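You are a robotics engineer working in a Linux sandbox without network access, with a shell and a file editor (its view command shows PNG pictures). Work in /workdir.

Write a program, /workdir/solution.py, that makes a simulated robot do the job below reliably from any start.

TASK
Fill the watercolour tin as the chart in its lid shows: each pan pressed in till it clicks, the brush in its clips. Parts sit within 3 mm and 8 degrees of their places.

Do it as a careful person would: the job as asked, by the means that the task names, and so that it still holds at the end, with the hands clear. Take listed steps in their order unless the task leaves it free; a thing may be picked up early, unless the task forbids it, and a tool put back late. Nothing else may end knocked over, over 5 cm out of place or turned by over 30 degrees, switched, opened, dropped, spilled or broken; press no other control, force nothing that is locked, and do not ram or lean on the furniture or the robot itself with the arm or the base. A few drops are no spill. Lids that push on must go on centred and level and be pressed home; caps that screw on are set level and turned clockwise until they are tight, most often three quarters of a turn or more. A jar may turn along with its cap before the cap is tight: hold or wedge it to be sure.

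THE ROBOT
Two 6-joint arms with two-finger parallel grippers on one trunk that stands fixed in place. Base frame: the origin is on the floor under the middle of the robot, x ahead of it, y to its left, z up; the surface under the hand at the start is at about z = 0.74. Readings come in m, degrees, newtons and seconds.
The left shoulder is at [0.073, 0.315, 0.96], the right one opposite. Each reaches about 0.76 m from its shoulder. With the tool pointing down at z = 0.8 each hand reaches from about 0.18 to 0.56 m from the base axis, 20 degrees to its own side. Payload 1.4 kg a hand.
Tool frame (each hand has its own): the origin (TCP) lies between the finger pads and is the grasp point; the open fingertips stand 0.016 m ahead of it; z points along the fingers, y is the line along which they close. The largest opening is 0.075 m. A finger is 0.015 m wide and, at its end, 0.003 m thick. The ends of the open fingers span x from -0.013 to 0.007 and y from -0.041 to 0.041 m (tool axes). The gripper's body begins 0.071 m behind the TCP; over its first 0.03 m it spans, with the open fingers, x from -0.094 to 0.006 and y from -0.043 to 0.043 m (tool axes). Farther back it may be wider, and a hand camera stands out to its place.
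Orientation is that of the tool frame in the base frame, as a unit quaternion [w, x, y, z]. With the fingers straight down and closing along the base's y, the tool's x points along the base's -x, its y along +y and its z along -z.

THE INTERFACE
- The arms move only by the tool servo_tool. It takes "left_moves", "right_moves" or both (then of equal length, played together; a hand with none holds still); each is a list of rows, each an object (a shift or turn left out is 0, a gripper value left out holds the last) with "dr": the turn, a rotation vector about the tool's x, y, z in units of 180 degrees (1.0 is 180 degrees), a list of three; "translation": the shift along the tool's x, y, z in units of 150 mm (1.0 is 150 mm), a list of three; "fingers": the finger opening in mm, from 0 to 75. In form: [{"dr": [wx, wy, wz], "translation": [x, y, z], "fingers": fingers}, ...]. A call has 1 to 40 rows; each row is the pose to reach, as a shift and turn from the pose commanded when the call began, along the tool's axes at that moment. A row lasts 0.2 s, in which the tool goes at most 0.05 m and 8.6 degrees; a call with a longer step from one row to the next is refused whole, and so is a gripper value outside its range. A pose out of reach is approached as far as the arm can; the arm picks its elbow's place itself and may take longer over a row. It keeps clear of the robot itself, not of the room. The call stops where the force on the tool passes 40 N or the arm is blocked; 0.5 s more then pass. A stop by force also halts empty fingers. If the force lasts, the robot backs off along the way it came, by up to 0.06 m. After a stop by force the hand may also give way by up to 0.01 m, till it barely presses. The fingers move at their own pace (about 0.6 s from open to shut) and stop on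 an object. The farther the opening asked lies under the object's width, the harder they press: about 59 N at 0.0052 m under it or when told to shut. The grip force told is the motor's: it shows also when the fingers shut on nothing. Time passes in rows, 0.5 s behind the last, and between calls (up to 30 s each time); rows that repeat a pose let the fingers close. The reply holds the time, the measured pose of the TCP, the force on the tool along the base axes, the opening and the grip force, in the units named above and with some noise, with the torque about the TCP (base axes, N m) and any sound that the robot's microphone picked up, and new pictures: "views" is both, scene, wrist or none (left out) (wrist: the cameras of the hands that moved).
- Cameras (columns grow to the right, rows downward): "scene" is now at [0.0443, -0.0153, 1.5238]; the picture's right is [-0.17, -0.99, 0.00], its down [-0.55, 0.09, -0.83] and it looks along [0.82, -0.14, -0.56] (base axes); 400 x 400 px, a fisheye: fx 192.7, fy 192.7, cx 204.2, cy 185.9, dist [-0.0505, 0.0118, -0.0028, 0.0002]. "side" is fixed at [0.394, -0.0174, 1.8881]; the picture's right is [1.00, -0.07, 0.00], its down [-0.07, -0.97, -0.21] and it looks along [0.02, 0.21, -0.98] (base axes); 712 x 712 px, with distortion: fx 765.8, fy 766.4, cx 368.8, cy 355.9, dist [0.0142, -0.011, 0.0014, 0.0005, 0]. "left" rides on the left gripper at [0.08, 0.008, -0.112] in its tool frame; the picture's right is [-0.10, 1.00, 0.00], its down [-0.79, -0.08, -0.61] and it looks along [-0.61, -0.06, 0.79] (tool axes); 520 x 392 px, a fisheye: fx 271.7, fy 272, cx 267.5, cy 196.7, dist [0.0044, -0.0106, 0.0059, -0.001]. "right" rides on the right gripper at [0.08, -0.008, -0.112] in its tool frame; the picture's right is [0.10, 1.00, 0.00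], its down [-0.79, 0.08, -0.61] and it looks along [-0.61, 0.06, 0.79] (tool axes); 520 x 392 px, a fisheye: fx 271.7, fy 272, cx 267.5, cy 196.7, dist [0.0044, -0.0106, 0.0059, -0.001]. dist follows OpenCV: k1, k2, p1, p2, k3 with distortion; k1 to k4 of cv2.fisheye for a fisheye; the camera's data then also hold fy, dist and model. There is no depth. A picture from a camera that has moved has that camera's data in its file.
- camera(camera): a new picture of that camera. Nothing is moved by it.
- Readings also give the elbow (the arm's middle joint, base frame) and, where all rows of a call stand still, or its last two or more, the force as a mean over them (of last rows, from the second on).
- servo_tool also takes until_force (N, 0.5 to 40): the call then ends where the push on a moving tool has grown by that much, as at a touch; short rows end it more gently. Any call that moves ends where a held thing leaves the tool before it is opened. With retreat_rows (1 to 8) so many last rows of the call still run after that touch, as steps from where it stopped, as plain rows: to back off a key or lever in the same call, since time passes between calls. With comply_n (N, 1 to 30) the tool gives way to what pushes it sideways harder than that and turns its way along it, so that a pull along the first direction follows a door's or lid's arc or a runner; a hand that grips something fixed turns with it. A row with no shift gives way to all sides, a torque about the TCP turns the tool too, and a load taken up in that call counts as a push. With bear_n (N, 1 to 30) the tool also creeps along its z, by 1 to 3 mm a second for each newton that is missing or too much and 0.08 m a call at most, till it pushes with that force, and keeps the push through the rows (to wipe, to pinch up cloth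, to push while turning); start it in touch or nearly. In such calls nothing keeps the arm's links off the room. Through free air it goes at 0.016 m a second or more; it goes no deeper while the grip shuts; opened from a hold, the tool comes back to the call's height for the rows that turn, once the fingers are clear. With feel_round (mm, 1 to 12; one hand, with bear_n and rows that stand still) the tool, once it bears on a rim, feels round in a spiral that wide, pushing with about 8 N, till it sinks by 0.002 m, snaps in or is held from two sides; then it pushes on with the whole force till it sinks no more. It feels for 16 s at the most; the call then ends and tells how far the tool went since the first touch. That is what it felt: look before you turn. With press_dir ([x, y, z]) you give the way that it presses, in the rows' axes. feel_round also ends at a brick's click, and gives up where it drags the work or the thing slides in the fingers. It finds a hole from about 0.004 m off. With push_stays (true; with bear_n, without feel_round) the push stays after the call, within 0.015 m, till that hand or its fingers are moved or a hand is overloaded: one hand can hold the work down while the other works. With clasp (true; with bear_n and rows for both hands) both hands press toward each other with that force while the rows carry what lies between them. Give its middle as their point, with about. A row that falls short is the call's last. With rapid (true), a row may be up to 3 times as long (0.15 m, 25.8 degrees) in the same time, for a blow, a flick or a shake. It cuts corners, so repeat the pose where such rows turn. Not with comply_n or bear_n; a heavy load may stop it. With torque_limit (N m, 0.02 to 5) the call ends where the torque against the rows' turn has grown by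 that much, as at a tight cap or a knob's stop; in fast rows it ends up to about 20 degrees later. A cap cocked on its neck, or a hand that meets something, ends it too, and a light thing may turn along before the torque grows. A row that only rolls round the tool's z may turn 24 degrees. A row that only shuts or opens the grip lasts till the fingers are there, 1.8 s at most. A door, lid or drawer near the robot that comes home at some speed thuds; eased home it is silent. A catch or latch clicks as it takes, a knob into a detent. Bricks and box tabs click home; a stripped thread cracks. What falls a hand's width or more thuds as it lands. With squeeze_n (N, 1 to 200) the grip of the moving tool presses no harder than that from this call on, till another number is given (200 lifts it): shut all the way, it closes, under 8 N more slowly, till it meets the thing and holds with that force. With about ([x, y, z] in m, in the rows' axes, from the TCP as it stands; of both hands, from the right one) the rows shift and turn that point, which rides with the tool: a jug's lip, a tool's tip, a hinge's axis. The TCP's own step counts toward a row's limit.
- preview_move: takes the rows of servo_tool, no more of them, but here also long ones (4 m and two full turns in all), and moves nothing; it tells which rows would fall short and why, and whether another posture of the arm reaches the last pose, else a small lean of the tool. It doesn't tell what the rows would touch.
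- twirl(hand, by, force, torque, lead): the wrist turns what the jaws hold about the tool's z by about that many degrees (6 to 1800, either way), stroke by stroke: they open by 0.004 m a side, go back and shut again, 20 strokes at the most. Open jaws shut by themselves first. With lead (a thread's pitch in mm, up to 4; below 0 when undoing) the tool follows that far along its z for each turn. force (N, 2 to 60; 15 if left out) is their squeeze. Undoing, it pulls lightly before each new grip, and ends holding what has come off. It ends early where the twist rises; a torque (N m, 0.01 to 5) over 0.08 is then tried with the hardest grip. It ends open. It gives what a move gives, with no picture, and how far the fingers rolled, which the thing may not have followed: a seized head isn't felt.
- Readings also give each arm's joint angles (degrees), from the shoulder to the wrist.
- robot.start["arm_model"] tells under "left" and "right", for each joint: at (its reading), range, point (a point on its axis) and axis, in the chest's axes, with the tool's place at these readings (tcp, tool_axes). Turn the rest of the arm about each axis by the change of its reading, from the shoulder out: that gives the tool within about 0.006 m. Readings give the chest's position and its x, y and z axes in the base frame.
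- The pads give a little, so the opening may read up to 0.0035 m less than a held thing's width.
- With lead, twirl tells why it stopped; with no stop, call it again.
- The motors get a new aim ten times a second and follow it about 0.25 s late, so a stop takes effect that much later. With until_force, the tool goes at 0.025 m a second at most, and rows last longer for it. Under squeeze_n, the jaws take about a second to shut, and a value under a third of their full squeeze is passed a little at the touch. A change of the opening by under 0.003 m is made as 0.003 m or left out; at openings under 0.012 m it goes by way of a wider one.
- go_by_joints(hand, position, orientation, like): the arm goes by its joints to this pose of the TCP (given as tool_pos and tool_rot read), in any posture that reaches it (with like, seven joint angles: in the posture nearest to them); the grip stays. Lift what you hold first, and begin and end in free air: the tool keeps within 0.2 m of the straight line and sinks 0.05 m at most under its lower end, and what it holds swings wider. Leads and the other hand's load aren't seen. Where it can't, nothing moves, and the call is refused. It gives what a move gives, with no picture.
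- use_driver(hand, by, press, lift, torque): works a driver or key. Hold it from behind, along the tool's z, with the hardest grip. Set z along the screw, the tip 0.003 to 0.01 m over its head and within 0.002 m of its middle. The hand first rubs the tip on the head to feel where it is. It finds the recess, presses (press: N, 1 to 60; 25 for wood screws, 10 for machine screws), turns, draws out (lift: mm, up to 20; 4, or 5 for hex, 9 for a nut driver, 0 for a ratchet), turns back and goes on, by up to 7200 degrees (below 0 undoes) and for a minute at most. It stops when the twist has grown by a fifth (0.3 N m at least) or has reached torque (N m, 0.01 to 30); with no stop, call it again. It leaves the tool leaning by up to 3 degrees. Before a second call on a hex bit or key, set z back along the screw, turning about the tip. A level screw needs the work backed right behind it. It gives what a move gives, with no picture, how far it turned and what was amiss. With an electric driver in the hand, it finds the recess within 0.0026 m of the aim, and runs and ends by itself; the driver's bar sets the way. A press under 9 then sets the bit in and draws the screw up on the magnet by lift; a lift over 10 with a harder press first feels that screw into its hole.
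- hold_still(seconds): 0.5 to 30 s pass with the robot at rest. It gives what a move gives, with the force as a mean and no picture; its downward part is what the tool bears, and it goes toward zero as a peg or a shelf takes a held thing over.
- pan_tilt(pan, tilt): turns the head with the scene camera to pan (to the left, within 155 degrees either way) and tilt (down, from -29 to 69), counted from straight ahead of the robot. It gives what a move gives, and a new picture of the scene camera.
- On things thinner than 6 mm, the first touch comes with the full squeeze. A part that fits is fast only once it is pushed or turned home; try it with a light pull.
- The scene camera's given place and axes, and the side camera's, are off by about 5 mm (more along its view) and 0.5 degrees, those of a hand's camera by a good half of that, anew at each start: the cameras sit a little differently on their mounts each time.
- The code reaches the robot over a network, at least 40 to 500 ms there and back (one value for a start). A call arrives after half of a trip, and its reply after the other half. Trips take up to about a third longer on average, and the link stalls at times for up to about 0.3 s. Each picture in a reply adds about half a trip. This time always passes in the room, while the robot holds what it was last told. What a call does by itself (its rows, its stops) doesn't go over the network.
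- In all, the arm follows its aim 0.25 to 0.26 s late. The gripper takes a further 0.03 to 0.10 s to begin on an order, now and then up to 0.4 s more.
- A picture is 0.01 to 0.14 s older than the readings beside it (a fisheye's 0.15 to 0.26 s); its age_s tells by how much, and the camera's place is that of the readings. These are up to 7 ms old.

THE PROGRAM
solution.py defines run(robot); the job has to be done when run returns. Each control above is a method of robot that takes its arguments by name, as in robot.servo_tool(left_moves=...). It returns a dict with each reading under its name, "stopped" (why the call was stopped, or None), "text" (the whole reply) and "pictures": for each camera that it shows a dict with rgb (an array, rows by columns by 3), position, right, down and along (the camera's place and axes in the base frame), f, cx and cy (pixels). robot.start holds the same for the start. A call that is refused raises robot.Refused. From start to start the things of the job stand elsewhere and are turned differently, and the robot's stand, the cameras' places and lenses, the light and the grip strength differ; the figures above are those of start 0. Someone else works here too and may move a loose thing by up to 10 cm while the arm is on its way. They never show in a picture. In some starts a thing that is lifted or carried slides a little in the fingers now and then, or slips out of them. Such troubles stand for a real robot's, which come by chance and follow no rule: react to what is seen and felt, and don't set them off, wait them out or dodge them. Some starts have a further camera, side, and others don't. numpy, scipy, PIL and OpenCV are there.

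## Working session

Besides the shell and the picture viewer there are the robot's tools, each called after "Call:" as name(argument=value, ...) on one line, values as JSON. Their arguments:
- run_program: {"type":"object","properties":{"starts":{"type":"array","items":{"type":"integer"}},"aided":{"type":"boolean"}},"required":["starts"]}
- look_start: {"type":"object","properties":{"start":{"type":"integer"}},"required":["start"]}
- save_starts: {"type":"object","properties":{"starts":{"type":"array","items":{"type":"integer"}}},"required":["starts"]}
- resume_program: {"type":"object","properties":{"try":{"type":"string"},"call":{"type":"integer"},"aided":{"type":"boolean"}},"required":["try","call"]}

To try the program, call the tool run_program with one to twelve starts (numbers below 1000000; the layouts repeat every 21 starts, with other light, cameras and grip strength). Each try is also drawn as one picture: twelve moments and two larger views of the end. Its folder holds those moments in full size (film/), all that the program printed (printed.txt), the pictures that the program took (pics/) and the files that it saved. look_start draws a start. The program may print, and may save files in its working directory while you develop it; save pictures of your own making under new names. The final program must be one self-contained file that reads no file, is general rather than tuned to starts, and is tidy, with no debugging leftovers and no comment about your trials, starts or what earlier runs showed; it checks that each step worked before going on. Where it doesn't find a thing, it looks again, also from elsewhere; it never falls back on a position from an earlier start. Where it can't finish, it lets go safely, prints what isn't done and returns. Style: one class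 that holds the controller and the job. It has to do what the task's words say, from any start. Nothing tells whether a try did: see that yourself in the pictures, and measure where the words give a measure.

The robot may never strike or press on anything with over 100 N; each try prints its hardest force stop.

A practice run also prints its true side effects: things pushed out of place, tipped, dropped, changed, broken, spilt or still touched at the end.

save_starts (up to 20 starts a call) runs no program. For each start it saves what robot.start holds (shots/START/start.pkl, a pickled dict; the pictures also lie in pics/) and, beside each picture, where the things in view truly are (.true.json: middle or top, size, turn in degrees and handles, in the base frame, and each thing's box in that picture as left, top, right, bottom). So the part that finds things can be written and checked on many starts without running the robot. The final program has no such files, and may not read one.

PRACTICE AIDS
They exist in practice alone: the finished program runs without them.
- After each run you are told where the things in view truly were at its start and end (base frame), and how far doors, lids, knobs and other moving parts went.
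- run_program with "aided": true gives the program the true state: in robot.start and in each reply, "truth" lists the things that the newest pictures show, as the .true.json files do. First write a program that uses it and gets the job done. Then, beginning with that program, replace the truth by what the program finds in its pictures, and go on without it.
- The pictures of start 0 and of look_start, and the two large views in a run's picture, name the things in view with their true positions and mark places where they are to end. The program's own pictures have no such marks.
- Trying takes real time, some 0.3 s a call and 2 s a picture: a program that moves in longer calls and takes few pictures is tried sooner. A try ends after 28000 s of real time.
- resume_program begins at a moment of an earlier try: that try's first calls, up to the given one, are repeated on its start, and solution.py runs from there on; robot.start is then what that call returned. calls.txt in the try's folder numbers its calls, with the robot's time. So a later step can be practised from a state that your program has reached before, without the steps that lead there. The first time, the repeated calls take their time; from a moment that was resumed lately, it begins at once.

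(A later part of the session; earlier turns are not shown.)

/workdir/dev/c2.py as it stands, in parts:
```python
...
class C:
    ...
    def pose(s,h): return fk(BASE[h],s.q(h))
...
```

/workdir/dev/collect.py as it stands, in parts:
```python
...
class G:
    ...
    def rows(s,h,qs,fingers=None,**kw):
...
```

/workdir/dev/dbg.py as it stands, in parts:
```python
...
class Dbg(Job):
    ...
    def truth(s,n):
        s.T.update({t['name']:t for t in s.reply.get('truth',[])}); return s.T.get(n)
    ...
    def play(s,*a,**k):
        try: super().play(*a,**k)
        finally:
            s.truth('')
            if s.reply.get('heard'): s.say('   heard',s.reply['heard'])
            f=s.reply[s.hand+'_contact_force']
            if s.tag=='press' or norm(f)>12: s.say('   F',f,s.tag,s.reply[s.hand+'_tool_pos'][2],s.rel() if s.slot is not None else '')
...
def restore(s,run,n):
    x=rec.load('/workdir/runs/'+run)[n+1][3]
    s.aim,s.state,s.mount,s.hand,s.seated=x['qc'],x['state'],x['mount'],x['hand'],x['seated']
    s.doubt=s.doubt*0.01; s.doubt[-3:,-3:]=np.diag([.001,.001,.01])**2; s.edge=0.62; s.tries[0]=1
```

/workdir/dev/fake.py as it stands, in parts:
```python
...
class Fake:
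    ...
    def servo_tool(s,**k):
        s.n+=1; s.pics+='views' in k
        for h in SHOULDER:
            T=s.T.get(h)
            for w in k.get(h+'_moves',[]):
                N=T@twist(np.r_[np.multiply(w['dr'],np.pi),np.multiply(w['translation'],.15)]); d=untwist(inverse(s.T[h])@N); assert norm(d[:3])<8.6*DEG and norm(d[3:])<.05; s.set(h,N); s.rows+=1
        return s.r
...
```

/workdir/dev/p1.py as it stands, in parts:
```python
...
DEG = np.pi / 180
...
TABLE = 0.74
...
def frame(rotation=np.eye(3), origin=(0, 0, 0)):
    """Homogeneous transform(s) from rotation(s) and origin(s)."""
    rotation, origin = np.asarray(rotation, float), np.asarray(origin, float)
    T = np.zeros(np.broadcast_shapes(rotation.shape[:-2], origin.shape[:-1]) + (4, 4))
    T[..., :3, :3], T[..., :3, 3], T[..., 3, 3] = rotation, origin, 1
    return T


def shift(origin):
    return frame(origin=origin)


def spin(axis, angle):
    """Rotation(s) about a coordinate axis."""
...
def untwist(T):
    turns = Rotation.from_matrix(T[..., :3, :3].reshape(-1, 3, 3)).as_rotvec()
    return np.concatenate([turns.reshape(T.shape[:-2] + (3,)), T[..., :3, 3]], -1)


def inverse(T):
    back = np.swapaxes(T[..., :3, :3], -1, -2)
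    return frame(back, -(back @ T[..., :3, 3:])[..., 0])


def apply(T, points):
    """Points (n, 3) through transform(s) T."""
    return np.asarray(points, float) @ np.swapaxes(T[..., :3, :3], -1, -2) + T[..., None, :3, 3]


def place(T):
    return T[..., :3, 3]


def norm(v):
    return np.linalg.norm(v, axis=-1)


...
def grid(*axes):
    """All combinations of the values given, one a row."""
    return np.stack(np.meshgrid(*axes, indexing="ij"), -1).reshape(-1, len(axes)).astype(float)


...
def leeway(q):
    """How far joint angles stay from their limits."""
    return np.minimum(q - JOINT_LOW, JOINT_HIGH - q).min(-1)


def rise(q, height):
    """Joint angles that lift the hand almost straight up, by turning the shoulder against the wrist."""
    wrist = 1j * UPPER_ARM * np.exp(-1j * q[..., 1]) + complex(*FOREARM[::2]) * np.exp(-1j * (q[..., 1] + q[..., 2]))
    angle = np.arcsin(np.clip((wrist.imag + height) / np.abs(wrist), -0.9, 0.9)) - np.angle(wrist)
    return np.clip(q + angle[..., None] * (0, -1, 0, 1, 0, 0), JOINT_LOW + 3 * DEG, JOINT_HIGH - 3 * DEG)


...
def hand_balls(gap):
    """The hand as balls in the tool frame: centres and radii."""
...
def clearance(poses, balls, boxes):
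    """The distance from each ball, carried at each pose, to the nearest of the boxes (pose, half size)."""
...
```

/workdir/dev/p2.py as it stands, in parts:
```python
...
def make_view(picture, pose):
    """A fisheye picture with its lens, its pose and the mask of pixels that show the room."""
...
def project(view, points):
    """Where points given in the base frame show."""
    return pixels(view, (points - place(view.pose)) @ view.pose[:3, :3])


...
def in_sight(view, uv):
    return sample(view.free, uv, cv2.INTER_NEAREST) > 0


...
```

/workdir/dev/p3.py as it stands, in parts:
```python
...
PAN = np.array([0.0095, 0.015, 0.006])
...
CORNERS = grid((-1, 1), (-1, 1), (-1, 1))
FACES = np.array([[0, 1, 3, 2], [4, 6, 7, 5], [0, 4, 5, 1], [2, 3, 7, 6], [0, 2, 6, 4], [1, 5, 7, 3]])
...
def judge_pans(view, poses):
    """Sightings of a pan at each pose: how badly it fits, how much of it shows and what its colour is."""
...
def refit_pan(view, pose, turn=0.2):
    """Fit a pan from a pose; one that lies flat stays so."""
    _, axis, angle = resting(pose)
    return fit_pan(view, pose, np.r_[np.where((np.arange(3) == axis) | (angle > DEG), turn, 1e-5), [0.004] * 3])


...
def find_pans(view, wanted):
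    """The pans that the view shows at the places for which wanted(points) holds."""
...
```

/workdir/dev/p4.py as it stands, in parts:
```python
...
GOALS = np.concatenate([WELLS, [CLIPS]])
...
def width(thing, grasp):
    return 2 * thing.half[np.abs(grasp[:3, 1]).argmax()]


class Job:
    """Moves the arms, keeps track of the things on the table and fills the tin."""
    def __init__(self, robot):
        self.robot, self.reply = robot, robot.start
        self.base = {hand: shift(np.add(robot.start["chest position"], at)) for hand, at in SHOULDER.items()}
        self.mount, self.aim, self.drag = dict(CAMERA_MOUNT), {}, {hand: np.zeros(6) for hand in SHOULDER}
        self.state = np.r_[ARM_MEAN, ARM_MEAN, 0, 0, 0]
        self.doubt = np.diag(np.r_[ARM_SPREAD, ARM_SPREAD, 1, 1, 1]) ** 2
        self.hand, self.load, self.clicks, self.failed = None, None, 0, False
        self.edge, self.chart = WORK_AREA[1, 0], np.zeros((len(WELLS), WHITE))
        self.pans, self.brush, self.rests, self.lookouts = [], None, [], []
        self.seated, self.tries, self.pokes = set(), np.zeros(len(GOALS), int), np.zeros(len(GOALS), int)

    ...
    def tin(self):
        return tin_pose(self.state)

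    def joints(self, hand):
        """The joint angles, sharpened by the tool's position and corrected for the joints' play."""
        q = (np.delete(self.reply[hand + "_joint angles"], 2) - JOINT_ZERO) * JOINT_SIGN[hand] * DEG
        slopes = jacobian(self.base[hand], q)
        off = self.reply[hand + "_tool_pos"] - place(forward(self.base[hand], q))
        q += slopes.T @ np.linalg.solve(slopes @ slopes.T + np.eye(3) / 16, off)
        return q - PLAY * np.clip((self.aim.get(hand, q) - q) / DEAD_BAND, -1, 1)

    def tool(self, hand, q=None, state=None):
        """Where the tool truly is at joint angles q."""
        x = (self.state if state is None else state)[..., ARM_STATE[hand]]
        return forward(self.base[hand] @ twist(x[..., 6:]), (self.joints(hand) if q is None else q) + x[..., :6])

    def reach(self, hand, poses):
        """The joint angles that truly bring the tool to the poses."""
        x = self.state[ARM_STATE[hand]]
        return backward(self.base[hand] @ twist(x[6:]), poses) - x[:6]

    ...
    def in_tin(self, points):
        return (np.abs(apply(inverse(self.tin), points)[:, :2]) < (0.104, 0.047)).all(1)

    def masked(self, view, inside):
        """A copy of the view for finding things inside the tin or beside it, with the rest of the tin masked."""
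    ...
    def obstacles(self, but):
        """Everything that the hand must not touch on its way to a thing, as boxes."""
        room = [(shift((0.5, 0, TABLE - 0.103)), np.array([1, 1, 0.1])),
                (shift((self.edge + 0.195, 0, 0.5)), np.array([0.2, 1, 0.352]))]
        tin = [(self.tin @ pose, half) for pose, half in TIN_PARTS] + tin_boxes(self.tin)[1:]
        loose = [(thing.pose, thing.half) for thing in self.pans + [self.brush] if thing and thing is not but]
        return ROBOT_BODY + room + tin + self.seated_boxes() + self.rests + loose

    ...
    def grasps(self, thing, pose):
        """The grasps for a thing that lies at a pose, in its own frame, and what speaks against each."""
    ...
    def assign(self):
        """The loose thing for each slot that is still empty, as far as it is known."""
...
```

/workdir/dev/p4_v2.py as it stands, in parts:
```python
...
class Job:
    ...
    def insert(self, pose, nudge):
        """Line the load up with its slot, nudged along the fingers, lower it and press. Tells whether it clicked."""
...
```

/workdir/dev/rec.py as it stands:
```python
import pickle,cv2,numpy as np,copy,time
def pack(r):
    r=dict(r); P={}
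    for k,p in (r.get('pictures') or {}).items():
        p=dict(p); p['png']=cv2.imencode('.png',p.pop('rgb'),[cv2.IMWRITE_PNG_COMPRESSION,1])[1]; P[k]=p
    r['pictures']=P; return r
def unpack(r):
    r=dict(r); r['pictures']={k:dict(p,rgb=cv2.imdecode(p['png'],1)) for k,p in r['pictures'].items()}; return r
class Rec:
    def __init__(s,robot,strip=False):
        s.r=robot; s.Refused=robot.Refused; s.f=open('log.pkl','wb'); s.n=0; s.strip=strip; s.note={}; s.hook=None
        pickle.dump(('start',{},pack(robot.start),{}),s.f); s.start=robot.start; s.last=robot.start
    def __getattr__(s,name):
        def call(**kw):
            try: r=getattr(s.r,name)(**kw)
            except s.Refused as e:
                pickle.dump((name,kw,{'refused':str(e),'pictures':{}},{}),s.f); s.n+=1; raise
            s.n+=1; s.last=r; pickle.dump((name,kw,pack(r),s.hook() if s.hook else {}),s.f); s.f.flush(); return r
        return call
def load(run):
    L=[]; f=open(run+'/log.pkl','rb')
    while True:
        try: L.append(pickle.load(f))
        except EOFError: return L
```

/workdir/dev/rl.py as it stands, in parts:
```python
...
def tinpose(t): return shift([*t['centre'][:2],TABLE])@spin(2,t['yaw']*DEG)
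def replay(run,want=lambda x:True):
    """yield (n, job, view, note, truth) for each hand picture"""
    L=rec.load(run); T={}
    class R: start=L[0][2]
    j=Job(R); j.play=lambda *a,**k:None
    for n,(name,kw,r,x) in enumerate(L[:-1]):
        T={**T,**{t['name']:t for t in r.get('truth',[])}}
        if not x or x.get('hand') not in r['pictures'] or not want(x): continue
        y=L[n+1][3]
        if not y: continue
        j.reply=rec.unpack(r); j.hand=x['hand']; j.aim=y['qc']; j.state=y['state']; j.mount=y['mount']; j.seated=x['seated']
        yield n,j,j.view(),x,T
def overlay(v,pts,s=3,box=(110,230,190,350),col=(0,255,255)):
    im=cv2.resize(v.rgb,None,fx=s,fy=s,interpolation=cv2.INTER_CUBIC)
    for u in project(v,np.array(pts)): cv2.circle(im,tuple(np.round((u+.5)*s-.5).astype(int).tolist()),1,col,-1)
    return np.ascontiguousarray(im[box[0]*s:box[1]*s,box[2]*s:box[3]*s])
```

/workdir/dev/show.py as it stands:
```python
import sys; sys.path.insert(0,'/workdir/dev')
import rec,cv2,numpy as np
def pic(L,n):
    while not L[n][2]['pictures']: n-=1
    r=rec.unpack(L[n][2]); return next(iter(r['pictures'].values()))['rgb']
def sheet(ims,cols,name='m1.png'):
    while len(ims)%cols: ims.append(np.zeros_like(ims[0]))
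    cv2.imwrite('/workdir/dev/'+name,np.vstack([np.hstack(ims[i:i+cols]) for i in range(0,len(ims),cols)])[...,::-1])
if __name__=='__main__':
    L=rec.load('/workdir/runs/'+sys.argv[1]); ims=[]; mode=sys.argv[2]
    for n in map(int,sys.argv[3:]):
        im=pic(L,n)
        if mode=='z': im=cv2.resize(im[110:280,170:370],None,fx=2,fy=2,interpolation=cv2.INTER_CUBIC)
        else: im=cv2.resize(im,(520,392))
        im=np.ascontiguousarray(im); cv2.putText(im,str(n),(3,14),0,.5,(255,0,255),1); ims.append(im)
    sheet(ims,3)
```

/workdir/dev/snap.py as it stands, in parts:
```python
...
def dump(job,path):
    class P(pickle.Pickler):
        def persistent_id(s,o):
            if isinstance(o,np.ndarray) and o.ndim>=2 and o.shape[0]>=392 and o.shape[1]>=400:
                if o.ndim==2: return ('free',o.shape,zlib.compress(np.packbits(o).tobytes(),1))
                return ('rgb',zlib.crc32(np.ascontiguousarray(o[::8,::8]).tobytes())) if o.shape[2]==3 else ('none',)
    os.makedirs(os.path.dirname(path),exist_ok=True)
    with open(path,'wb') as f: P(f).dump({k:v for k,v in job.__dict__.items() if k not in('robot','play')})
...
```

```bash
cd /workdir/dev; cat > d1.py <<'EOF'
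import sys,snap,dbg,p4
from p4 import *
from show import sheet
ims=[]
def box(im,v,pose,col,s,o):
    u=(project(v,apply(pose,CORNERS*PAN))-o+.5)*s-.5
    for f in FACES: cv2.polylines(im,[np.round(u[f]*16).astype(np.int32)],True,col,1,cv2.LINE_AA,4)
class D(dbg.Dbg):
    def measure(s,thing,view):
        b=thing.pose.copy(); s.truth(''); t=s.truth(dbg.PN[s.slot])
        if not s.stocking and s.robot.n==s.want:
            v=s.masked(view,s.in_tin(place(b)[None])[0])
            A=judge_pans(v,refit_pan(v,b)[None]); B=find_pans(v,lambda p:norm(p-place(b))<.02)
            print('before',s.err(b),'insight',in_sight(v,project(v,apply(b,CORNERS*PAN*.7))).mean())
            for x in A+B: print('  ',s.err(x.pose),'misfit %.3f paint %.0f shown %.2f alone %.2f'%(x.misfit,x.paint,x.shown,x.alone),x.colour)
            o=np.round(project(v,place(b))).astype(int)-(50,40); im=cv2.resize((v.rgb*(.6+.4*v.free[...,None])).astype(np.uint8)[o[1]:o[1]+80,o[0]:o[0]+100],None,fx=4,fy=4,interpolation=cv2.INTER_CUBIC)
            box(im,v,b,(255,0,255),4,o)
            for x in A+B: box(im,v,x.pose,(0,255,255) if x is A[0] else (255,255,0),4,o)
            ims.append(im)
        r=super().measure(thing,view)
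        if not s.stocking and s.robot.n==s.want: print('  after',r,s.err(thing.pose),'turn',untwist(inverse(b)@thing.pose)[:3]/DEG)
        return r
for a in sys.argv[1:]:
    run,n=a.split(':'); D.want=int(n); print(a); snap.job(run,int(n)-1,int(n),D,True)
sheet(ims,4)
EOF
python d1.py 026_start28:145 026_start21:150 026_start21:156 026_start21:224 026_start21:365 026_start21:406 026_start26:106 026_start26:216 026_start26:255 026_start26:410
```

```text
026_start28:145
before err [ 5.5 -2.1 -7.6] tilt 1/0 insight 1.0
   err [-4.9  4.7  5.6] tilt 1/0 misfit 0.234 paint 1080 shown 1.03 alone 1.00 [5.7 7.5 6.  3.5 5.2 0.  8.  5.9 6.7 4.2]
  after False err [ 5.5 -2.1 -7.6] tilt 1/0 turn [0. 0. 0.]
026_start21:150
before err [34.3 67.5 -0.1] tilt 0/0 insight 1.0
   err [34.9 65.1 -0.5] tilt 0/0 misfit 0.434 paint 971 shown 1.01 alone 1.00 [0. 0. 0. 0. 0. 0. 0. 0. 0. 0.]
  after False err [34.3 67.5 -0.1] tilt 0/0 turn [0. 0. 0.]
026_start21:156
before err [-0.2 -1.3 -7.7] tilt 0/0 insight 1.0
   err [ -2.2 -30.7 -32.9] tilt 0/0 misfit 1.086 paint 613 shown 1.02 alone 0.26 [0. 0. 0. 0. 0. 0. 0. 0. 0. 0.]
  after False err [-0.2 -1.3 -7.7] tilt 0/0 turn [0. 0. 0.]
026_start21:224
before err [ 0.7 -2.8  0.1] tilt 0/0 insight 1.0
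   err [  0.6 -12.1  -6.3] tilt 0/0 misfit 0.297 paint 888 shown 1.04 alone 0.76 [0. 0. 0. 0. 0. 0. 0. 0. 0. 0.]
  after False err [ 0.7 -2.8  0.1] tilt 0/0 turn [0. 0. 0.]
026_start21:365
before err [-0.5 -2.7  0.1] tilt 0/0 insight 1.0
   err [-0.9 -9.6 -5. ] tilt 0/0 misfit 0.225 paint 923 shown 1.04 alone 0.94 [0. 0. 0. 0. 0. 0. 0. 0. 0. 0.]
  after False err [-0.5 -2.7  0.1] tilt 0/0 turn [0. 0. 0.]
026_start21:406
before err [ 118.8 -407.     1.6] tilt 84/0 insight 1.0
   err [ 149.3 -391.1  -10.1] tilt 48/0 misfit 0.347 paint 88 shown 1.04 alone 0.43 [0. 0. 0. 0. 0. 0. 0. 0. 0. 0.]
  after False err [ 118.8 -407.     1.6] tilt 84/0 turn [0. 0. 0.]
026_start26:106
before err [-0.6  3.   1.5] tilt 28/19 insight 1.0
   err [0.2 2.5 1.7] tilt 18/19 misfit 0.154 paint 1147 shown 1.02 alone 0.92 [7.4 8.  7.6 5.1 5.5 4.6 5.2 0.  7.  5.1]
  after True err [0.1 2.6 1.8] tilt 18/19 turn [ -2.3 -15.7   0.9]
026_start26:216
before err [0.6 3.  1.3] tilt 18/19 insight 1.0
   err [ 2.   2.1 -0.4] tilt 18/19 misfit 0.115 paint 1268 shown 1.01 alone 0.96 [8.  8.  8.  7.4 7.8 6.8 8.  0.  8.  7.3]
   err [ 3.8  1.1 -2.7] tilt 22/19 misfit 0.112 paint 1233 shown 1.00 alone 1.00 [8.  8.  8.  7.4 7.9 6.9 8.  0.  8.  7.4]
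  after True err [0.9 2.8 1.7] tilt 28/19 turn [ 1.4 15.7 -0.2]
026_start26:255
before err [0.6 1.8 1.7] tilt 28/19 insight 1.0
   err [0.5 1.5 2.3] tilt 20/19 misfit 0.017 paint 1076 shown 1.02 alone 1.00 [8.  8.  8.  7.9 8.  7.5 8.  0.  8.  7.8]
   err [0.5 1.5 2.2] tilt 20/19 misfit 0.019 paint 1075 shown 1.02 alone 1.00 [8.  8.  8.  8.  8.  7.6 8.  0.  8.  7.9]
  after True err [0.6 1.8 1.1] tilt 22/19 turn [ -6.  -14.8   1.1]
026_start26:410
before err [-1.7  0.4 -1. ] tilt 0/15 insight 1.0
   err [-10.    3.9  11.5] tilt 0/15 misfit 0.235 paint 1154 shown 1.03 alone 0.65 [0. 8. 8. 8. 8. 8. 8. 8. 8. 8.]
   err [-11.2   4.1  13. ] tilt 0/15 misfit 0.254 paint 1181 shown 1.03 alone 0.68 [0. 8. 8. 8. 8. 8. 8. 8. 8. 8.]
  after False err [-1.7  0.4 -1. ] tilt 0/15 turn [0. 0. 0.]
```

View /workdir/dev/m1.png

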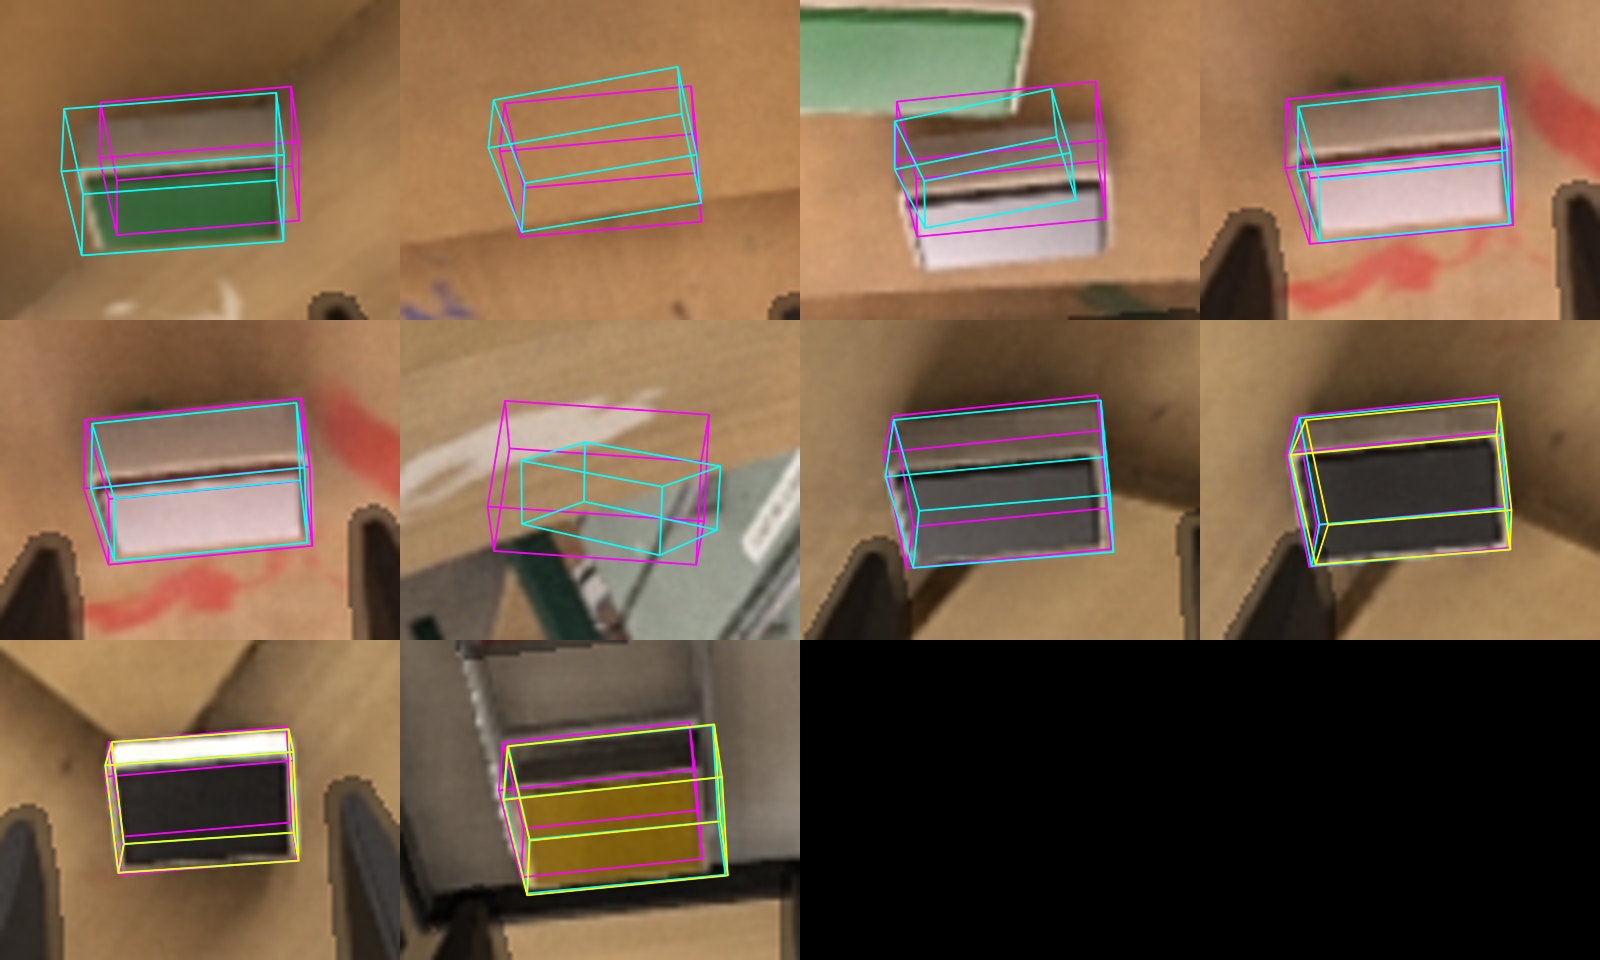

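```bash
cd /workdir/dev; cat > x3.py <<'EOF'
import sys,snap,dbg,p4,pickle,rec
from p4 import *
def prep(run,n):
    j=snap.job(run,n-1,n,None,True); snap.dump(j,'/workdir/runs/%s/st/%d.pkl'%(run,100000+n))
def begin(robot,run,n,cls=dbg.Dbg):
    dbg.LOG=open('dbg.txt','w'); j=cls(rec.Rec(robot)); j.__dict__.update(snap.load('/workdir/runs/'+run,100000+n)[1]); j.reply=robot.start; p4.print=j.say
    return j
def feel(j,force,width):
    h=j.hand; d=-j.tool(h)[2,:3]; q=j.joints(h); t=j.reply['time']
    j.reply=j.robot.servo_tool(**{h+'_moves':[{}]*2},bear_n=force,feel_round=width,press_dir=d.tolist(),views='wrist')
    j.truth(''); print(j.reply['text'][:420].replace('\n',' | ')); print('dt',j.reply['time']-t,j.reply.get('heard'),j.reply[h+'_contact_force'],(j.joints(h)-q)/DEG,j.rel())
def run(robot):
    j=begin(robot,'026_start26',381); print(j.rel())
    feel(j,18,4)
if __name__=='__main__': prep(sys.argv[1],int(sys.argv[2]))
EOF
python x3.py 026_start26 381; cd ..; cat > solution.py <<'EOF'
import sys,os; sys.path.insert(0,'/workdir/dev'); os.environ['OPENBLAS_NUM_THREADS']='1'
import x3
def run(robot): x3.run(robot)
EOF
sed -n '378,384p' runs/026_start26/calls.txt | cut -c1-150
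```

```text
378 897.0 s servo_tool
379 900.4 s servo_tool
380 902.2 s servo_tool
381 904.0 s servo_tool
382 905.5 s servo_tool
383 907.1 s servo_tool
384 908.7 s servo_tool
```

Call:
resume_program(try="026_start26", call=381, aided=true)

```text
start 26: the program ran to its end; ended at 922 s after 1 calls; force stops 0; side effects: wc pan yellow is still touched; picture: runs/027_start26/film.png
truly, at the start (base frame, m): watercolour tin middle [0.44, 0.035, 0.746], turned 176.0 degrees; travel brush middle [0.426, -0.17, 0.762], turned -90.0 degrees; gamboge pan middle [0.443, 0.281, 0.754], turned 19.0 degrees; cadmium pan middle [0.574, -0.105, 0.75], turned 157.0 degrees; crimson pan middle [0.495, 0.345, 0.749], turned -54.0 degrees; mauve pan middle [0.579, -0.23, 0.749], turned -5.0 degrees; cobalt pan middle [0.424, 0.197, 0.754], turned 78.0 degrees; viridian pan middle [0.569, 0.301, 0.753], turned 85.0 degrees; umber pan middle [0.473, -0.227, 0.754], turned -42.0 degrees; lampblack pan middle [0.406, 0.33, 0.751], turned 127.0 degrees; pan board middle [0.489, 0.257, 0.744], turned -91.0 degrees; turquoise pan middle [0.526, 0.206, 0.754], turned -91.0 degrees; watercolour tin lid middle [0.435, -0.036, 0.795], turned to 112.0 degrees (shut 0.0, open 112.0); brush board middle [0.488, -0.17, 0.751], turned -90.0 degrees; rose pan middle [0.518, -0.151, 0.754], turned -90.0 degrees
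truly, at the end (base frame, m): watercolour tin middle [0.437, 0.035, 0.746], turned 176.0 degrees; travel brush middle [0.426, -0.17, 0.762], turned -90.0 degrees; gamboge pan middle [0.517, 0.022, 0.753], turned -4.0 degrees; cadmium pan middle [0.574, -0.105, 0.75], turned 157.0 degrees; crimson pan middle [0.47, 0.025, 0.751], turned 177.0 degrees; mauve pan middle [0.579, -0.23, 0.749], turned -5.0 degrees; cobalt pan middle [0.426, 0.028, 0.751], turned 177.0 degrees; viridian pan middle [0.404, 0.029, 0.751], turned -3.0 degrees; umber pan middle [0.382, 0.03, 0.751], turned -3.0 degrees; lampblack pan middle [0.36, 0.032, 0.751], turned 177.0 degrees; watercolour tin lid middle [0.433, -0.035, 0.795], turned to 112.0 degrees (shut 0.0, open 112.0); rose pan middle [0.518, -0.151, 0.754], turned -90.0 degrees; turquoise pan middle [0.526, 0.206, 0.754], turned -91.0 degrees; brush board middle [0.488, -0.17, 0.751], turned -90.0 degrees; pan board middle [0.489, 0.257, 0.744], turned -91.0 degrees; etching paper middle [0.77, 0.19, 0.85], its own corners [[0.695, 0.095, 0.85], [0.845, 0.095, 0.85], [0.845, 0.285, 0.85], [0.695, 0.285, 0.85]], 100% lying open
truly, parts that move: watercolour tin lid turns from 0 (shut) to 112 (open) degrees: 112 at the start, 111.8 to 112 on the way, 112 at the end; paper table etching paper drawer slides from 0 (shut) to 381 (open) mm: 0 at the start, 0 to 0 on the way, 0 at the end
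true [-2.5 -0.7  2. ] yaw -1 tilt 15
time: 922.4 | left_tool_pos: [0.5138, 0.0139, 0.7773] | left_tool_rot: [0.159, 0.012, 0.987, -0.029] | left_contact_force: [-5.6, 3.4, 8.4] | left_mean force: [-1.56, 0.97, 9.28] | left_moment: [0.06, -0.01, 0.08] | left_finger_gap: 0.0119 | left_finger_force: 0.0 | left_joint angles: [32.0, 63.2, 0.0, 54.2, 45.1, 96.6, 29.5] | left_elbow: [0.2768, 0.165, 1.0791] | right_tool_pos: [0.2409, -0.4648, 0.9722] | right_tool_rot: [0.002, 0.358,
dt 18.399999999999977 None [-5.6, 3.4, 8.4] [ 0.1 -2.8  6.  -5.3  0.  -0.1] true [-3.7 -1.1  2. ] yaw 0 tilt 15
```

```bash
cd /workdir; awk '$1>=342 && $1<=371' runs/026_start26/dbg.txt | grep -v settle | cut -c1-150; echo; awk '$1>=108 && $1<=141' runs/026_start28/dbg.txt | grep -v settle | cut -c1-150; cd dev; python show.py 026_start26 z 347 350 356 358 361 363
```

```text
342 FETCH gamboge pan t=813
342   plan left final 5.8 pitch 30 w 30 [-34.6  51.3  -9.1 -70.8  13.8  29.6]
344   plan left final 4.6 pitch 25 w 30 [-33.7  54.7 -17.2 -61.9  11.1  29.7]
346   meas True err [-0.7  0.2  3.2] tilt 19/16 misfit 0.087
348   line 14 n2 [-0.4 -0.2] z 15.1 [0.1 0.6 0. ]
349   meas True err [-0.3  1.1  2.9] tilt 18/16 misfit 0.125
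351   line 4 n2 [0.4 0.1] z 4.1 [ 0.9  0.2 -0.6]
352   sink n1 [-1.7  0.9 -3.3] 
353   held [ 2.9 -0.  14.8] gap 0.0292
353   plan left final 3.7 pitch 24 w 30 [-33.6  55.4 -17.8 -61.5  10.8  29.7]
356   load [ 1.9 -0.7 14.4] turn [-0.1 -0.4  0.1] true [ 0.8  0.6 19.2] tilt 15/11
356   plan left final 3.8 pitch 24 w 30 [-33.4  55.5 -18.  -61.2  10.5  29.8]
358   load [ 1.8 -0.3 14.2] turn [-0.1 -0.4  0.1] true [ 0.4 -0.1 17.1] tilt 1/5
359   line 16 n1 [-0.5 -0.1] z 17.2 [0.1 0.3 0.1]
360   load [ 1.8 -0.4 14.2] turn [-0.1  0.   0.1] true [ 0.5 -0.3 17.3] tilt 0/5
361   line 8 n1 [ 0.5 -0.1] z 11.2 [0.3 0.7 0.1]
362   load [ 1.8 -0.4 14.3] turn [-0.1  0.   0.1] true [ 1.1 -0.1 17.2] tilt 1/6
362   line 8 n0 [ 0.5 -0.1] z 11.1 [0.3 0.8 0.2]
365   sink n3 [ 1.2 -0.8  5.5] true [-4.6  0.2  5. ] yaw 1 tilt 5
366    F [-2.4, 1.7, 12.1] press 0.7703 true [-4.6  0.2  4. ] yaw 1 tilt 5
367    F [0.0, -0.5, 3.0] press 0.7742 true [-4.6  0.2  4. ] yaw 1 tilt 5
371   stock [390.5  56.2 984.1] ['yel(612,115)']
371   review err [-1.7 -0.5 -1. ] tilt 0/15 True true [-2.5 -0.7  2. ] yaw -1 tilt 15
371   left gamboge pan true [-2.5 -0.7  2. ] yaw -1 tilt 15
371 POKE gamboge pan t=878 true [-2.5 -0.7  2. ] yaw -1 tilt 15

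108   plan left final 1.8 pitch 15 w 30 [-25.2  66.1 -40.3 -35.9  10.3  32.7]
110   meas True err [ 0.1 -0.2 -0.2] tilt 0/0 misfit 0.056
111   line 9 n1 [ 0.4 -0.6] z 10.4 [ 0.2 -0.7 -0. ]
112   meas True err [ 0.2 -1.  -0.1] tilt 0/0 misfit 0.060
113   line 4 n1 [ 0.8 -0. ] z 2.7 [ 0.2 -0.3  0.1]
115   sink n2 [-1.3 -0.2 -4.9] 
116   held [ 1.  -0.  13.4] gap 0.0288
116   plan left final 1.7 pitch 15 w 30 [-25.2  66.7 -40.5 -35.9  10.   32.8]
119   load [ 0.6 -0.9 14.2] turn [-0.   3.5  0. ] true [ 1.6  0.3 13.9] tilt 10/8
119   plan left final 2.3 pitch 18 w 30 [-25.8  62.6 -32.1 -43.   12.1  32.9]
121   load [ 0.6  0.  13.2] turn [ 0.   0.2 -0. ] true [ 0.2  0.4 14.4] tilt 3/3
123   line 16 n2 [ 1.6 -0.3] z 15.9 [-0.7 -0.4  0.2]
124   load [ 0.5 -0.9 13.4] turn [-0.   0.2 -0. ] true [ 1.3  0.9 13.7] tilt 1/1
127   line 8 n3 [ 0.8 -0.6] z 8.3 [-0.4 -0.5  0.2]
128   load [ 0.5 -0.8 13.8] turn [ 0.  2. -0.] true [ 1.   0.6 13.6] tilt 1/1
132   line 8 n4 [0.1 1. ] z 8.6 [ 0.4 -0.6  0.1]
135   sink n3 [0.1 0.7 4.1] true [0.1 2.7 4. ] yaw 1 tilt 2
136    F [-4.0, 2.1, 13.4] press 0.7646 true [0.1 2.7 4. ] yaw 1 tilt 2
137    F [0.3, -0.8, 1.6] press 0.7664 true [0.1 2.7 4. ] yaw 1 tilt 2
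141   review err [-3.1 -2.9  3.8] tilt 0/9 True true [0.1 2.7 2. ] yaw 0 tilt 9
141   left cobalt pan true [0.1 2.7 2. ] yaw 0 tilt 9
141 FETCH viridian pan t=319
141   plan left final 5.1 pitch 25 w 30 [-25.7  61.  -28.9 -50.7  15.9  31.5]
```

View /workdir/dev/m1.png

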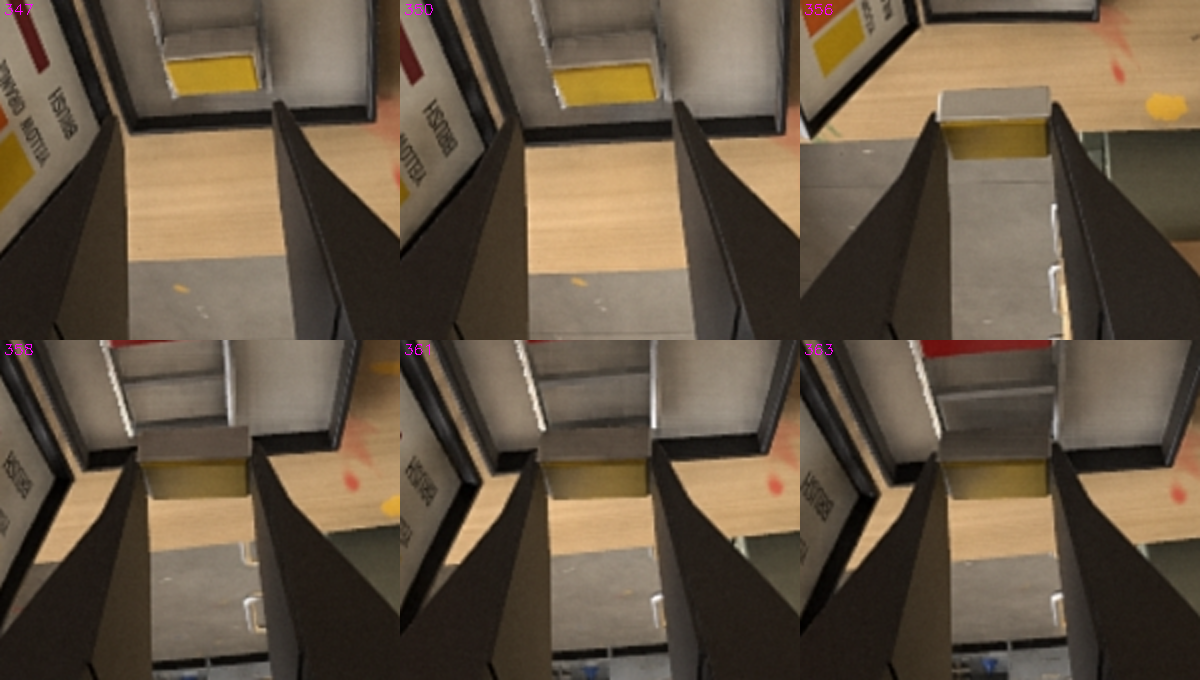

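```bash
cd /workdir/dev; cat > d2.py <<'EOF'
import sys,snap,dbg,p4
from p4 import *
def why(j,hand,thing,poses,grasps):
    tools=poses[...,None,:,:]@grasps; q=j.reach(hand,tools); ok=leeway(q)>3*DEG
    print('   ',hand,'reachable',ok.sum(),'best leeway %.1f'%(leeway(q).max()/DEG))
    if not ok.any(): return
    boxes=j.obstacles(thing); rows=[]
    for idx in zip(*np.nonzero(ok)):
        g=grasps[idx[-1]]; balls=hand_balls(width(thing,g)+.011); path=j.tool(hand,rise(q[idx][None],np.array([0,0.012,0.03,0.055,0.085,0.12])))
        c=np.array([clearance(path,balls,[b]) for b in boxes]); k=np.unravel_index(c.argmin(),c.shape)
        rows.append((c.min(),'      clear %.1f box %d at %s ball %s h%d pitch %.0f w%.0f q %s'%(c.min()*1e3,k[0],place(boxes[k[0]][0])*1e3,balls[k[2],:3]*1e3,k[1],np.degrees(-np.arcsin(tools[idx][2,0])),width(thing,g)*1e3,np.round(q[idx]/DEG))))
    for r in sorted(rows,key=lambda r:-r[0])[:2]: print(r[1])
for a in sys.argv[1:]:
    run,n,slot,what=a.split(':'); slot=int(slot); j=snap.job(run,int(n),None,None,True); t=j.assign()[slot]; j.slot=slot
    print(a,'at',place(t.pose)*1e3,j.err(t.pose),'tin',j.state[-3:]*(1e3,1e3,1/DEG),'edge %.3f'%j.edge)
    for hand in j.base:
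        if what=='t': why(j,hand,t,t.pose@t.turns,j.grasps(t,t.pose)[0])
        else: why(j,hand,t,shift(.003*UP)@j.tin@GOALS[slot]@t.turns,j.grasps(t,np.eye(4))[0])
EOF
python d2.py 026_start21:410:6:p 026_start21:438:7:p 026_start21:467:8:p 026_start21:467:8:t 026_start21:158:1:t 026_start26:127:1:t 026_start26:430:3:t 026_start26:98:5:t | cut -c1-180
```

```text
026_start21:410:6:p at [ 554.8 -458.5  755. ] err [ 203.8 -405.5    9. ] tilt 68/0 tin [525.9  91.3 -85.1] edge 0.684
    left reachable 15 best leeway 61.8
      clear 7.2 box 8 at [534.4  92.  744.5] ball [ 5.2 21.8 14.8] h0 pitch 45 w30 q [-19.  61. -24. -57. -42. -55.]
      clear 7.2 box 8 at [534.4  92.  744.5] ball [ 5.2 21.8 14.8] h0 pitch 40 w30 q [-20.  63. -29. -51. -37. -56.]
    right reachable 12 best leeway 56.0
      clear 7.2 box 8 at [534.4  92.  744.5] ball [  5.2 -21.8  14.8] h0 pitch 45 w30 q [ 28.  72. -47. -48.  39.  61.]
      clear 7.2 box 8 at [534.4  92.  744.5] ball [  5.2 -21.8  14.8] h0 pitch 40 w30 q [ 29.  76. -56. -40.  34.  62.]
026_start21:438:7:p at [ 548.8 -459.7  757.1] err [  23.8 -717.7    3.1] tilt 73/0 tin [525.6  91.3 -85.1] edge 0.684
    left reachable 13 best leeway 59.2
      clear 7.2 box 8 at [534.1  92.  744.5] ball [  5.2 -21.8  14.8] h0 pitch 45 w30 q [-21.  63. -28. -57. -41. -53.]
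      clear 7.2 box 8 at [534.1  92.  744.5] ball [ 5.2 21.8 14.8] h0 pitch 40 w30 q [-22.  65. -33. -50. -37. -53.]
    right reachable 15 best leeway 59.4
      clear 7.2 box 8 at [534.1  92.  744.5] ball [ 5.2 21.8 14.8] h0 pitch 45 w30 q [ 26.  70. -42. -48.  39.  64.]
      clear 7.2 box 8 at [534.1  92.  744.5] ball [  5.2 -21.8  14.8] h0 pitch 50 w30 q [ 24.  68. -37. -54.  44.  63.]
026_start21:467:8:p at [348.9  47.  744.4] err [-3.1  0.   0.4] tilt 0/34 tin [524.6  90.3 -85. ] edge 0.684
    left reachable 11 best leeway 54.5
      clear 0.8 box 4 at [480.3  86.5 746.5] ball [  5.2 -11.2  14.8] h0 pitch 40 w9 q [-16.  50.  -4. -61. -38. -60.]
      clear 0.8 box 4 at [480.3  86.5 746.5] ball [  5.2 -11.2  14.8] h0 pitch 35 w9 q [-18.  51.  -7. -57. -34. -60.]
    right reachable 2 best leeway 23.3
      clear 0.8 box 4 at [480.3  86.5 746.5] ball [ 5.2 11.2 14.8] h0 pitch 40 w9 q [ 36.  69. -41. -52.  31.  54.]
      clear 0.8 box 4 at [480.3  86.5 746.5] ball [ 5.2 11.2 14.8] h0 pitch 35 w9 q [ 38.  73. -50. -44.  27.  54.]
026_start21:467:8:t at [348.9  47.  744.4] err [-3.1  0.   0.4] tilt 0/34 tin [524.6  90.3 -85. ] edge 0.684
    left reachable 12 best leeway 60.9
      clear -2.1 box 22 at [340.6  52.5 761. ] ball [ -0.2 -12.2   1.8] h0 pitch -5 w9 q [-42.  54. -10. -36.  -0. -15.]
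      clear -2.3 box 22 at [340.6  52.5 761. ] ball [ -0.2 -12.2   1.8] h0 pitch -10 w9 q [-42.  59. -19. -28.   1. -14.]
    right reachable 20 best leeway 47.0
      clear -2.1 box 22 at [340.6  52.5 761. ] ball [ -0.2 -12.2   1.8] h0 pitch -5 w9 q [  44.   50.   -3.  -49.    3. -102.]
      clear -2.3 box 22 at [340.6  52.5 761. ] ball [ -0.2 -12.2   1.8] h0 pitch -10 w9 q [  42.   50.   -2.  -51.    8. -100.]
026_start21:158:1:t at [618.6 -38.5 745. ] err [-3.4  0.5 -1. ] tilt 0/0 tin [525.8  90.8 -85.5] edge 0.684
    left reachable 2 best leeway 19.8
      clear -19.0 box 9 at [592.9  96.1 795.1] ball [ -9.  30. -88.] h1 pitch 55 w19 q [-23.  77. -44. -76. -36. -26.]
      clear -19.0 box 9 at [592.9  96.1 795.1] ball [ -9.  30. -88.] h1 pitch 50 w19 q [-24.  82. -59. -62. -33. -28.]
    right reachable 6 best leeway 59.5
      clear -3.3 box 9 at [592.9  96.1 795.1] ball [-55.8  29.7 -54.2] h0 pitch 40 w30 q [ 27.  64. -27. -78.  -4.  -1.]
      clear -4.8 box 21 at [ 472.1 -120.4  762.3] ball [  87.    0. -121.] h0 pitch 45 w30 q [ 27.  61. -18. -89.  -4.  -1.]
026_start26:127:1:t at [ 571.4 -104.1  751. ] err [-2.6  0.9  1. ] tilt 45/46 tin [437.5  37.1 176.5] edge 0.618
    left reachable 0 best leeway -12.4
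    right reachable 0 best leeway -12.2
026_start26:430:3:t at [226.5 -91.5 750.7] err [-352.5  138.5    1.7] tilt 154/90 tin [437.6  36.1 176.8] edge 0.618
    left reachable 74 best leeway 35.6
      clear 8.4 box 9 at [433.8 -31.1 795.1] ball [-78.   0. -88.] h0 pitch -5 w30 q [-60.  52. -10. -36.  -7.  94.]
      clear 8.4 box 9 at [433.8 -31.1 795.1] ball [-78.   0. -88.] h0 pitch -5 w30 q [-60.  52. -10. -36.  -7.  94.]
    right reachable 90 best leeway 54.5
      clear 8.4 box 9 at [433.8 -31.1 795.1] ball [-78.   0. -88.] h0 pitch -5 w30 q [ 44.  32.  30. -57.   9.  -8.]
      clear 8.4 box 9 at [433.8 -31.1 795.1] ball [-78.   0. -88.] h0 pitch -5 w30 q [ 44.  32.  30. -57.   9.  -8.]
026_start26:98:5:t at [569.9 302.7 754.4] err [0.9 1.7 1.4] tilt 34/31 tin [438.9  35.1 176.5] edge 0.618
    left reachable 4 best leeway 48.9
      clear -3.5 box 3 at [813.   0. 500.] ball [-55.8  24.2 -54.2] h0 pitch 21 w19 q [  3.  54. -15. -61.  -9.  -3.]
      clear -9.6 box 3 at [813.   0. 500.] ball [-55.8  24.2 -54.2] h0 pitch 16 w19 q [  3.  59. -26. -51.  -9.  -4.]
    right reachable 0 best leeway -12.2
```

```bash
cd /workdir/dev; cat > d3.py <<'EOF'
from rl import *
import p1
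L=rec.load('/workdir/runs/026_start28')
class R: start=L[0][2]
j=Job(R); T={}
def edge_balls(gap):
    return np.array([(x,s*(gap/2+k*np.interp(-z,(-.016,.011,.04,.06),(.0029,.0077,.0195,.026))),z,0) for z in np.arange(-.07,.017,.003) for x in (z-.02,.0065) for s in(-1,1) for k in (0,.5,1)])
for n in range(394):
    name,kw,r,x=L[n]; T.update({t['name']:t for t in r.get('truth',[])})
    if n not in(151,153,155,157,158,160,390,391,392,393): continue
    y=L[n+1][3]; j.reply=r; j.hand=h=x['hand']; j.aim=y['qc']; j.state=L[150][3]['state']; a=T['watercolour tin lid']['now']
    lid=[(tinpose(T['watercolour tin'])@shift((0,.046,.013))@spin(0,(180-a)*DEG)@shift((0,.047,-.004)),np.array([.103,.047,.005]))]
    s=''
    for B in (hand_balls(r[h+'_finger_gap']),edge_balls(r[h+'_finger_gap'])):
        c=clearance(j.tool(h),B,lid); k=c.argmin(); s+=' | %.1f %s'%(c[k]*1e3,B[k]*1e3)
    print(n,a,s)
L=rec.load('/workdir/runs/026_start26'); ims=[]
for n,e in enumerate(L[:50]):
    if 'scene' in e[2]['pictures'] and n: 
        p=rec.unpack(e[2])['pictures']['scene']; v=make_view(p,frame(np.array([p['right'],p['down'],p['along']]).T,p['position']))
        ims.append(overlay(v,np.vstack([grid([.618],np.arange(-.5,.5,.03),[TABLE]),grid([.645],np.arange(-.5,.5,.03),[TABLE])]),5,(90,230,90,320)))
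sheet(ims,1)
EOF
python d3.py
```

```text
151 112.0  | 5.9 [-31.7  25.3 -20.3   4.7] | 2.8 [-36.   30.7 -16.    0. ]
153 106.3  | 9.3 [-55.8  30.2 -54.2   9.6] | 0.0 [-57.   39.3 -37.    0. ]
155 105.4  | 9.7 [-55.8  30.2 -54.2   9.6] | 0.4 [-57.   39.3 -37.    0. ]
157 105.2  | 8.1 [-55.8  30.2 -54.2   9.6] | 1.0 [-57.   39.3 -37.    0. ]
158 104.2  | 7.5 [-55.8  30.2 -54.2   9.6] | 1.0 [-60.   40.5 -40.    0. ]
160 103.9  | 10.6 [-55.8  23.6 -54.2   9.6] | 3.3 [-63.   34.9 -43.    0. ]
390 97.3  | 4.9 [-16.  -23.6 -54.2   9.6] | 16.3 [  6.5 -32.7 -37.    0. ]
391 89.2  | 1.4 [ -9. -30. -88.  19.] | 9.3 [  6.5 -35.8 -46.    0. ]
392 89.2  | -3.2 [ -9. -30. -88.  19.] | 13.0 [  6.5 -37.8 -52.    0. ]
393 87.5  | -0.9 [ -9. -30. -88.  19.] | 11.3 [  6.5 -40.2 -46.    0. ]
```

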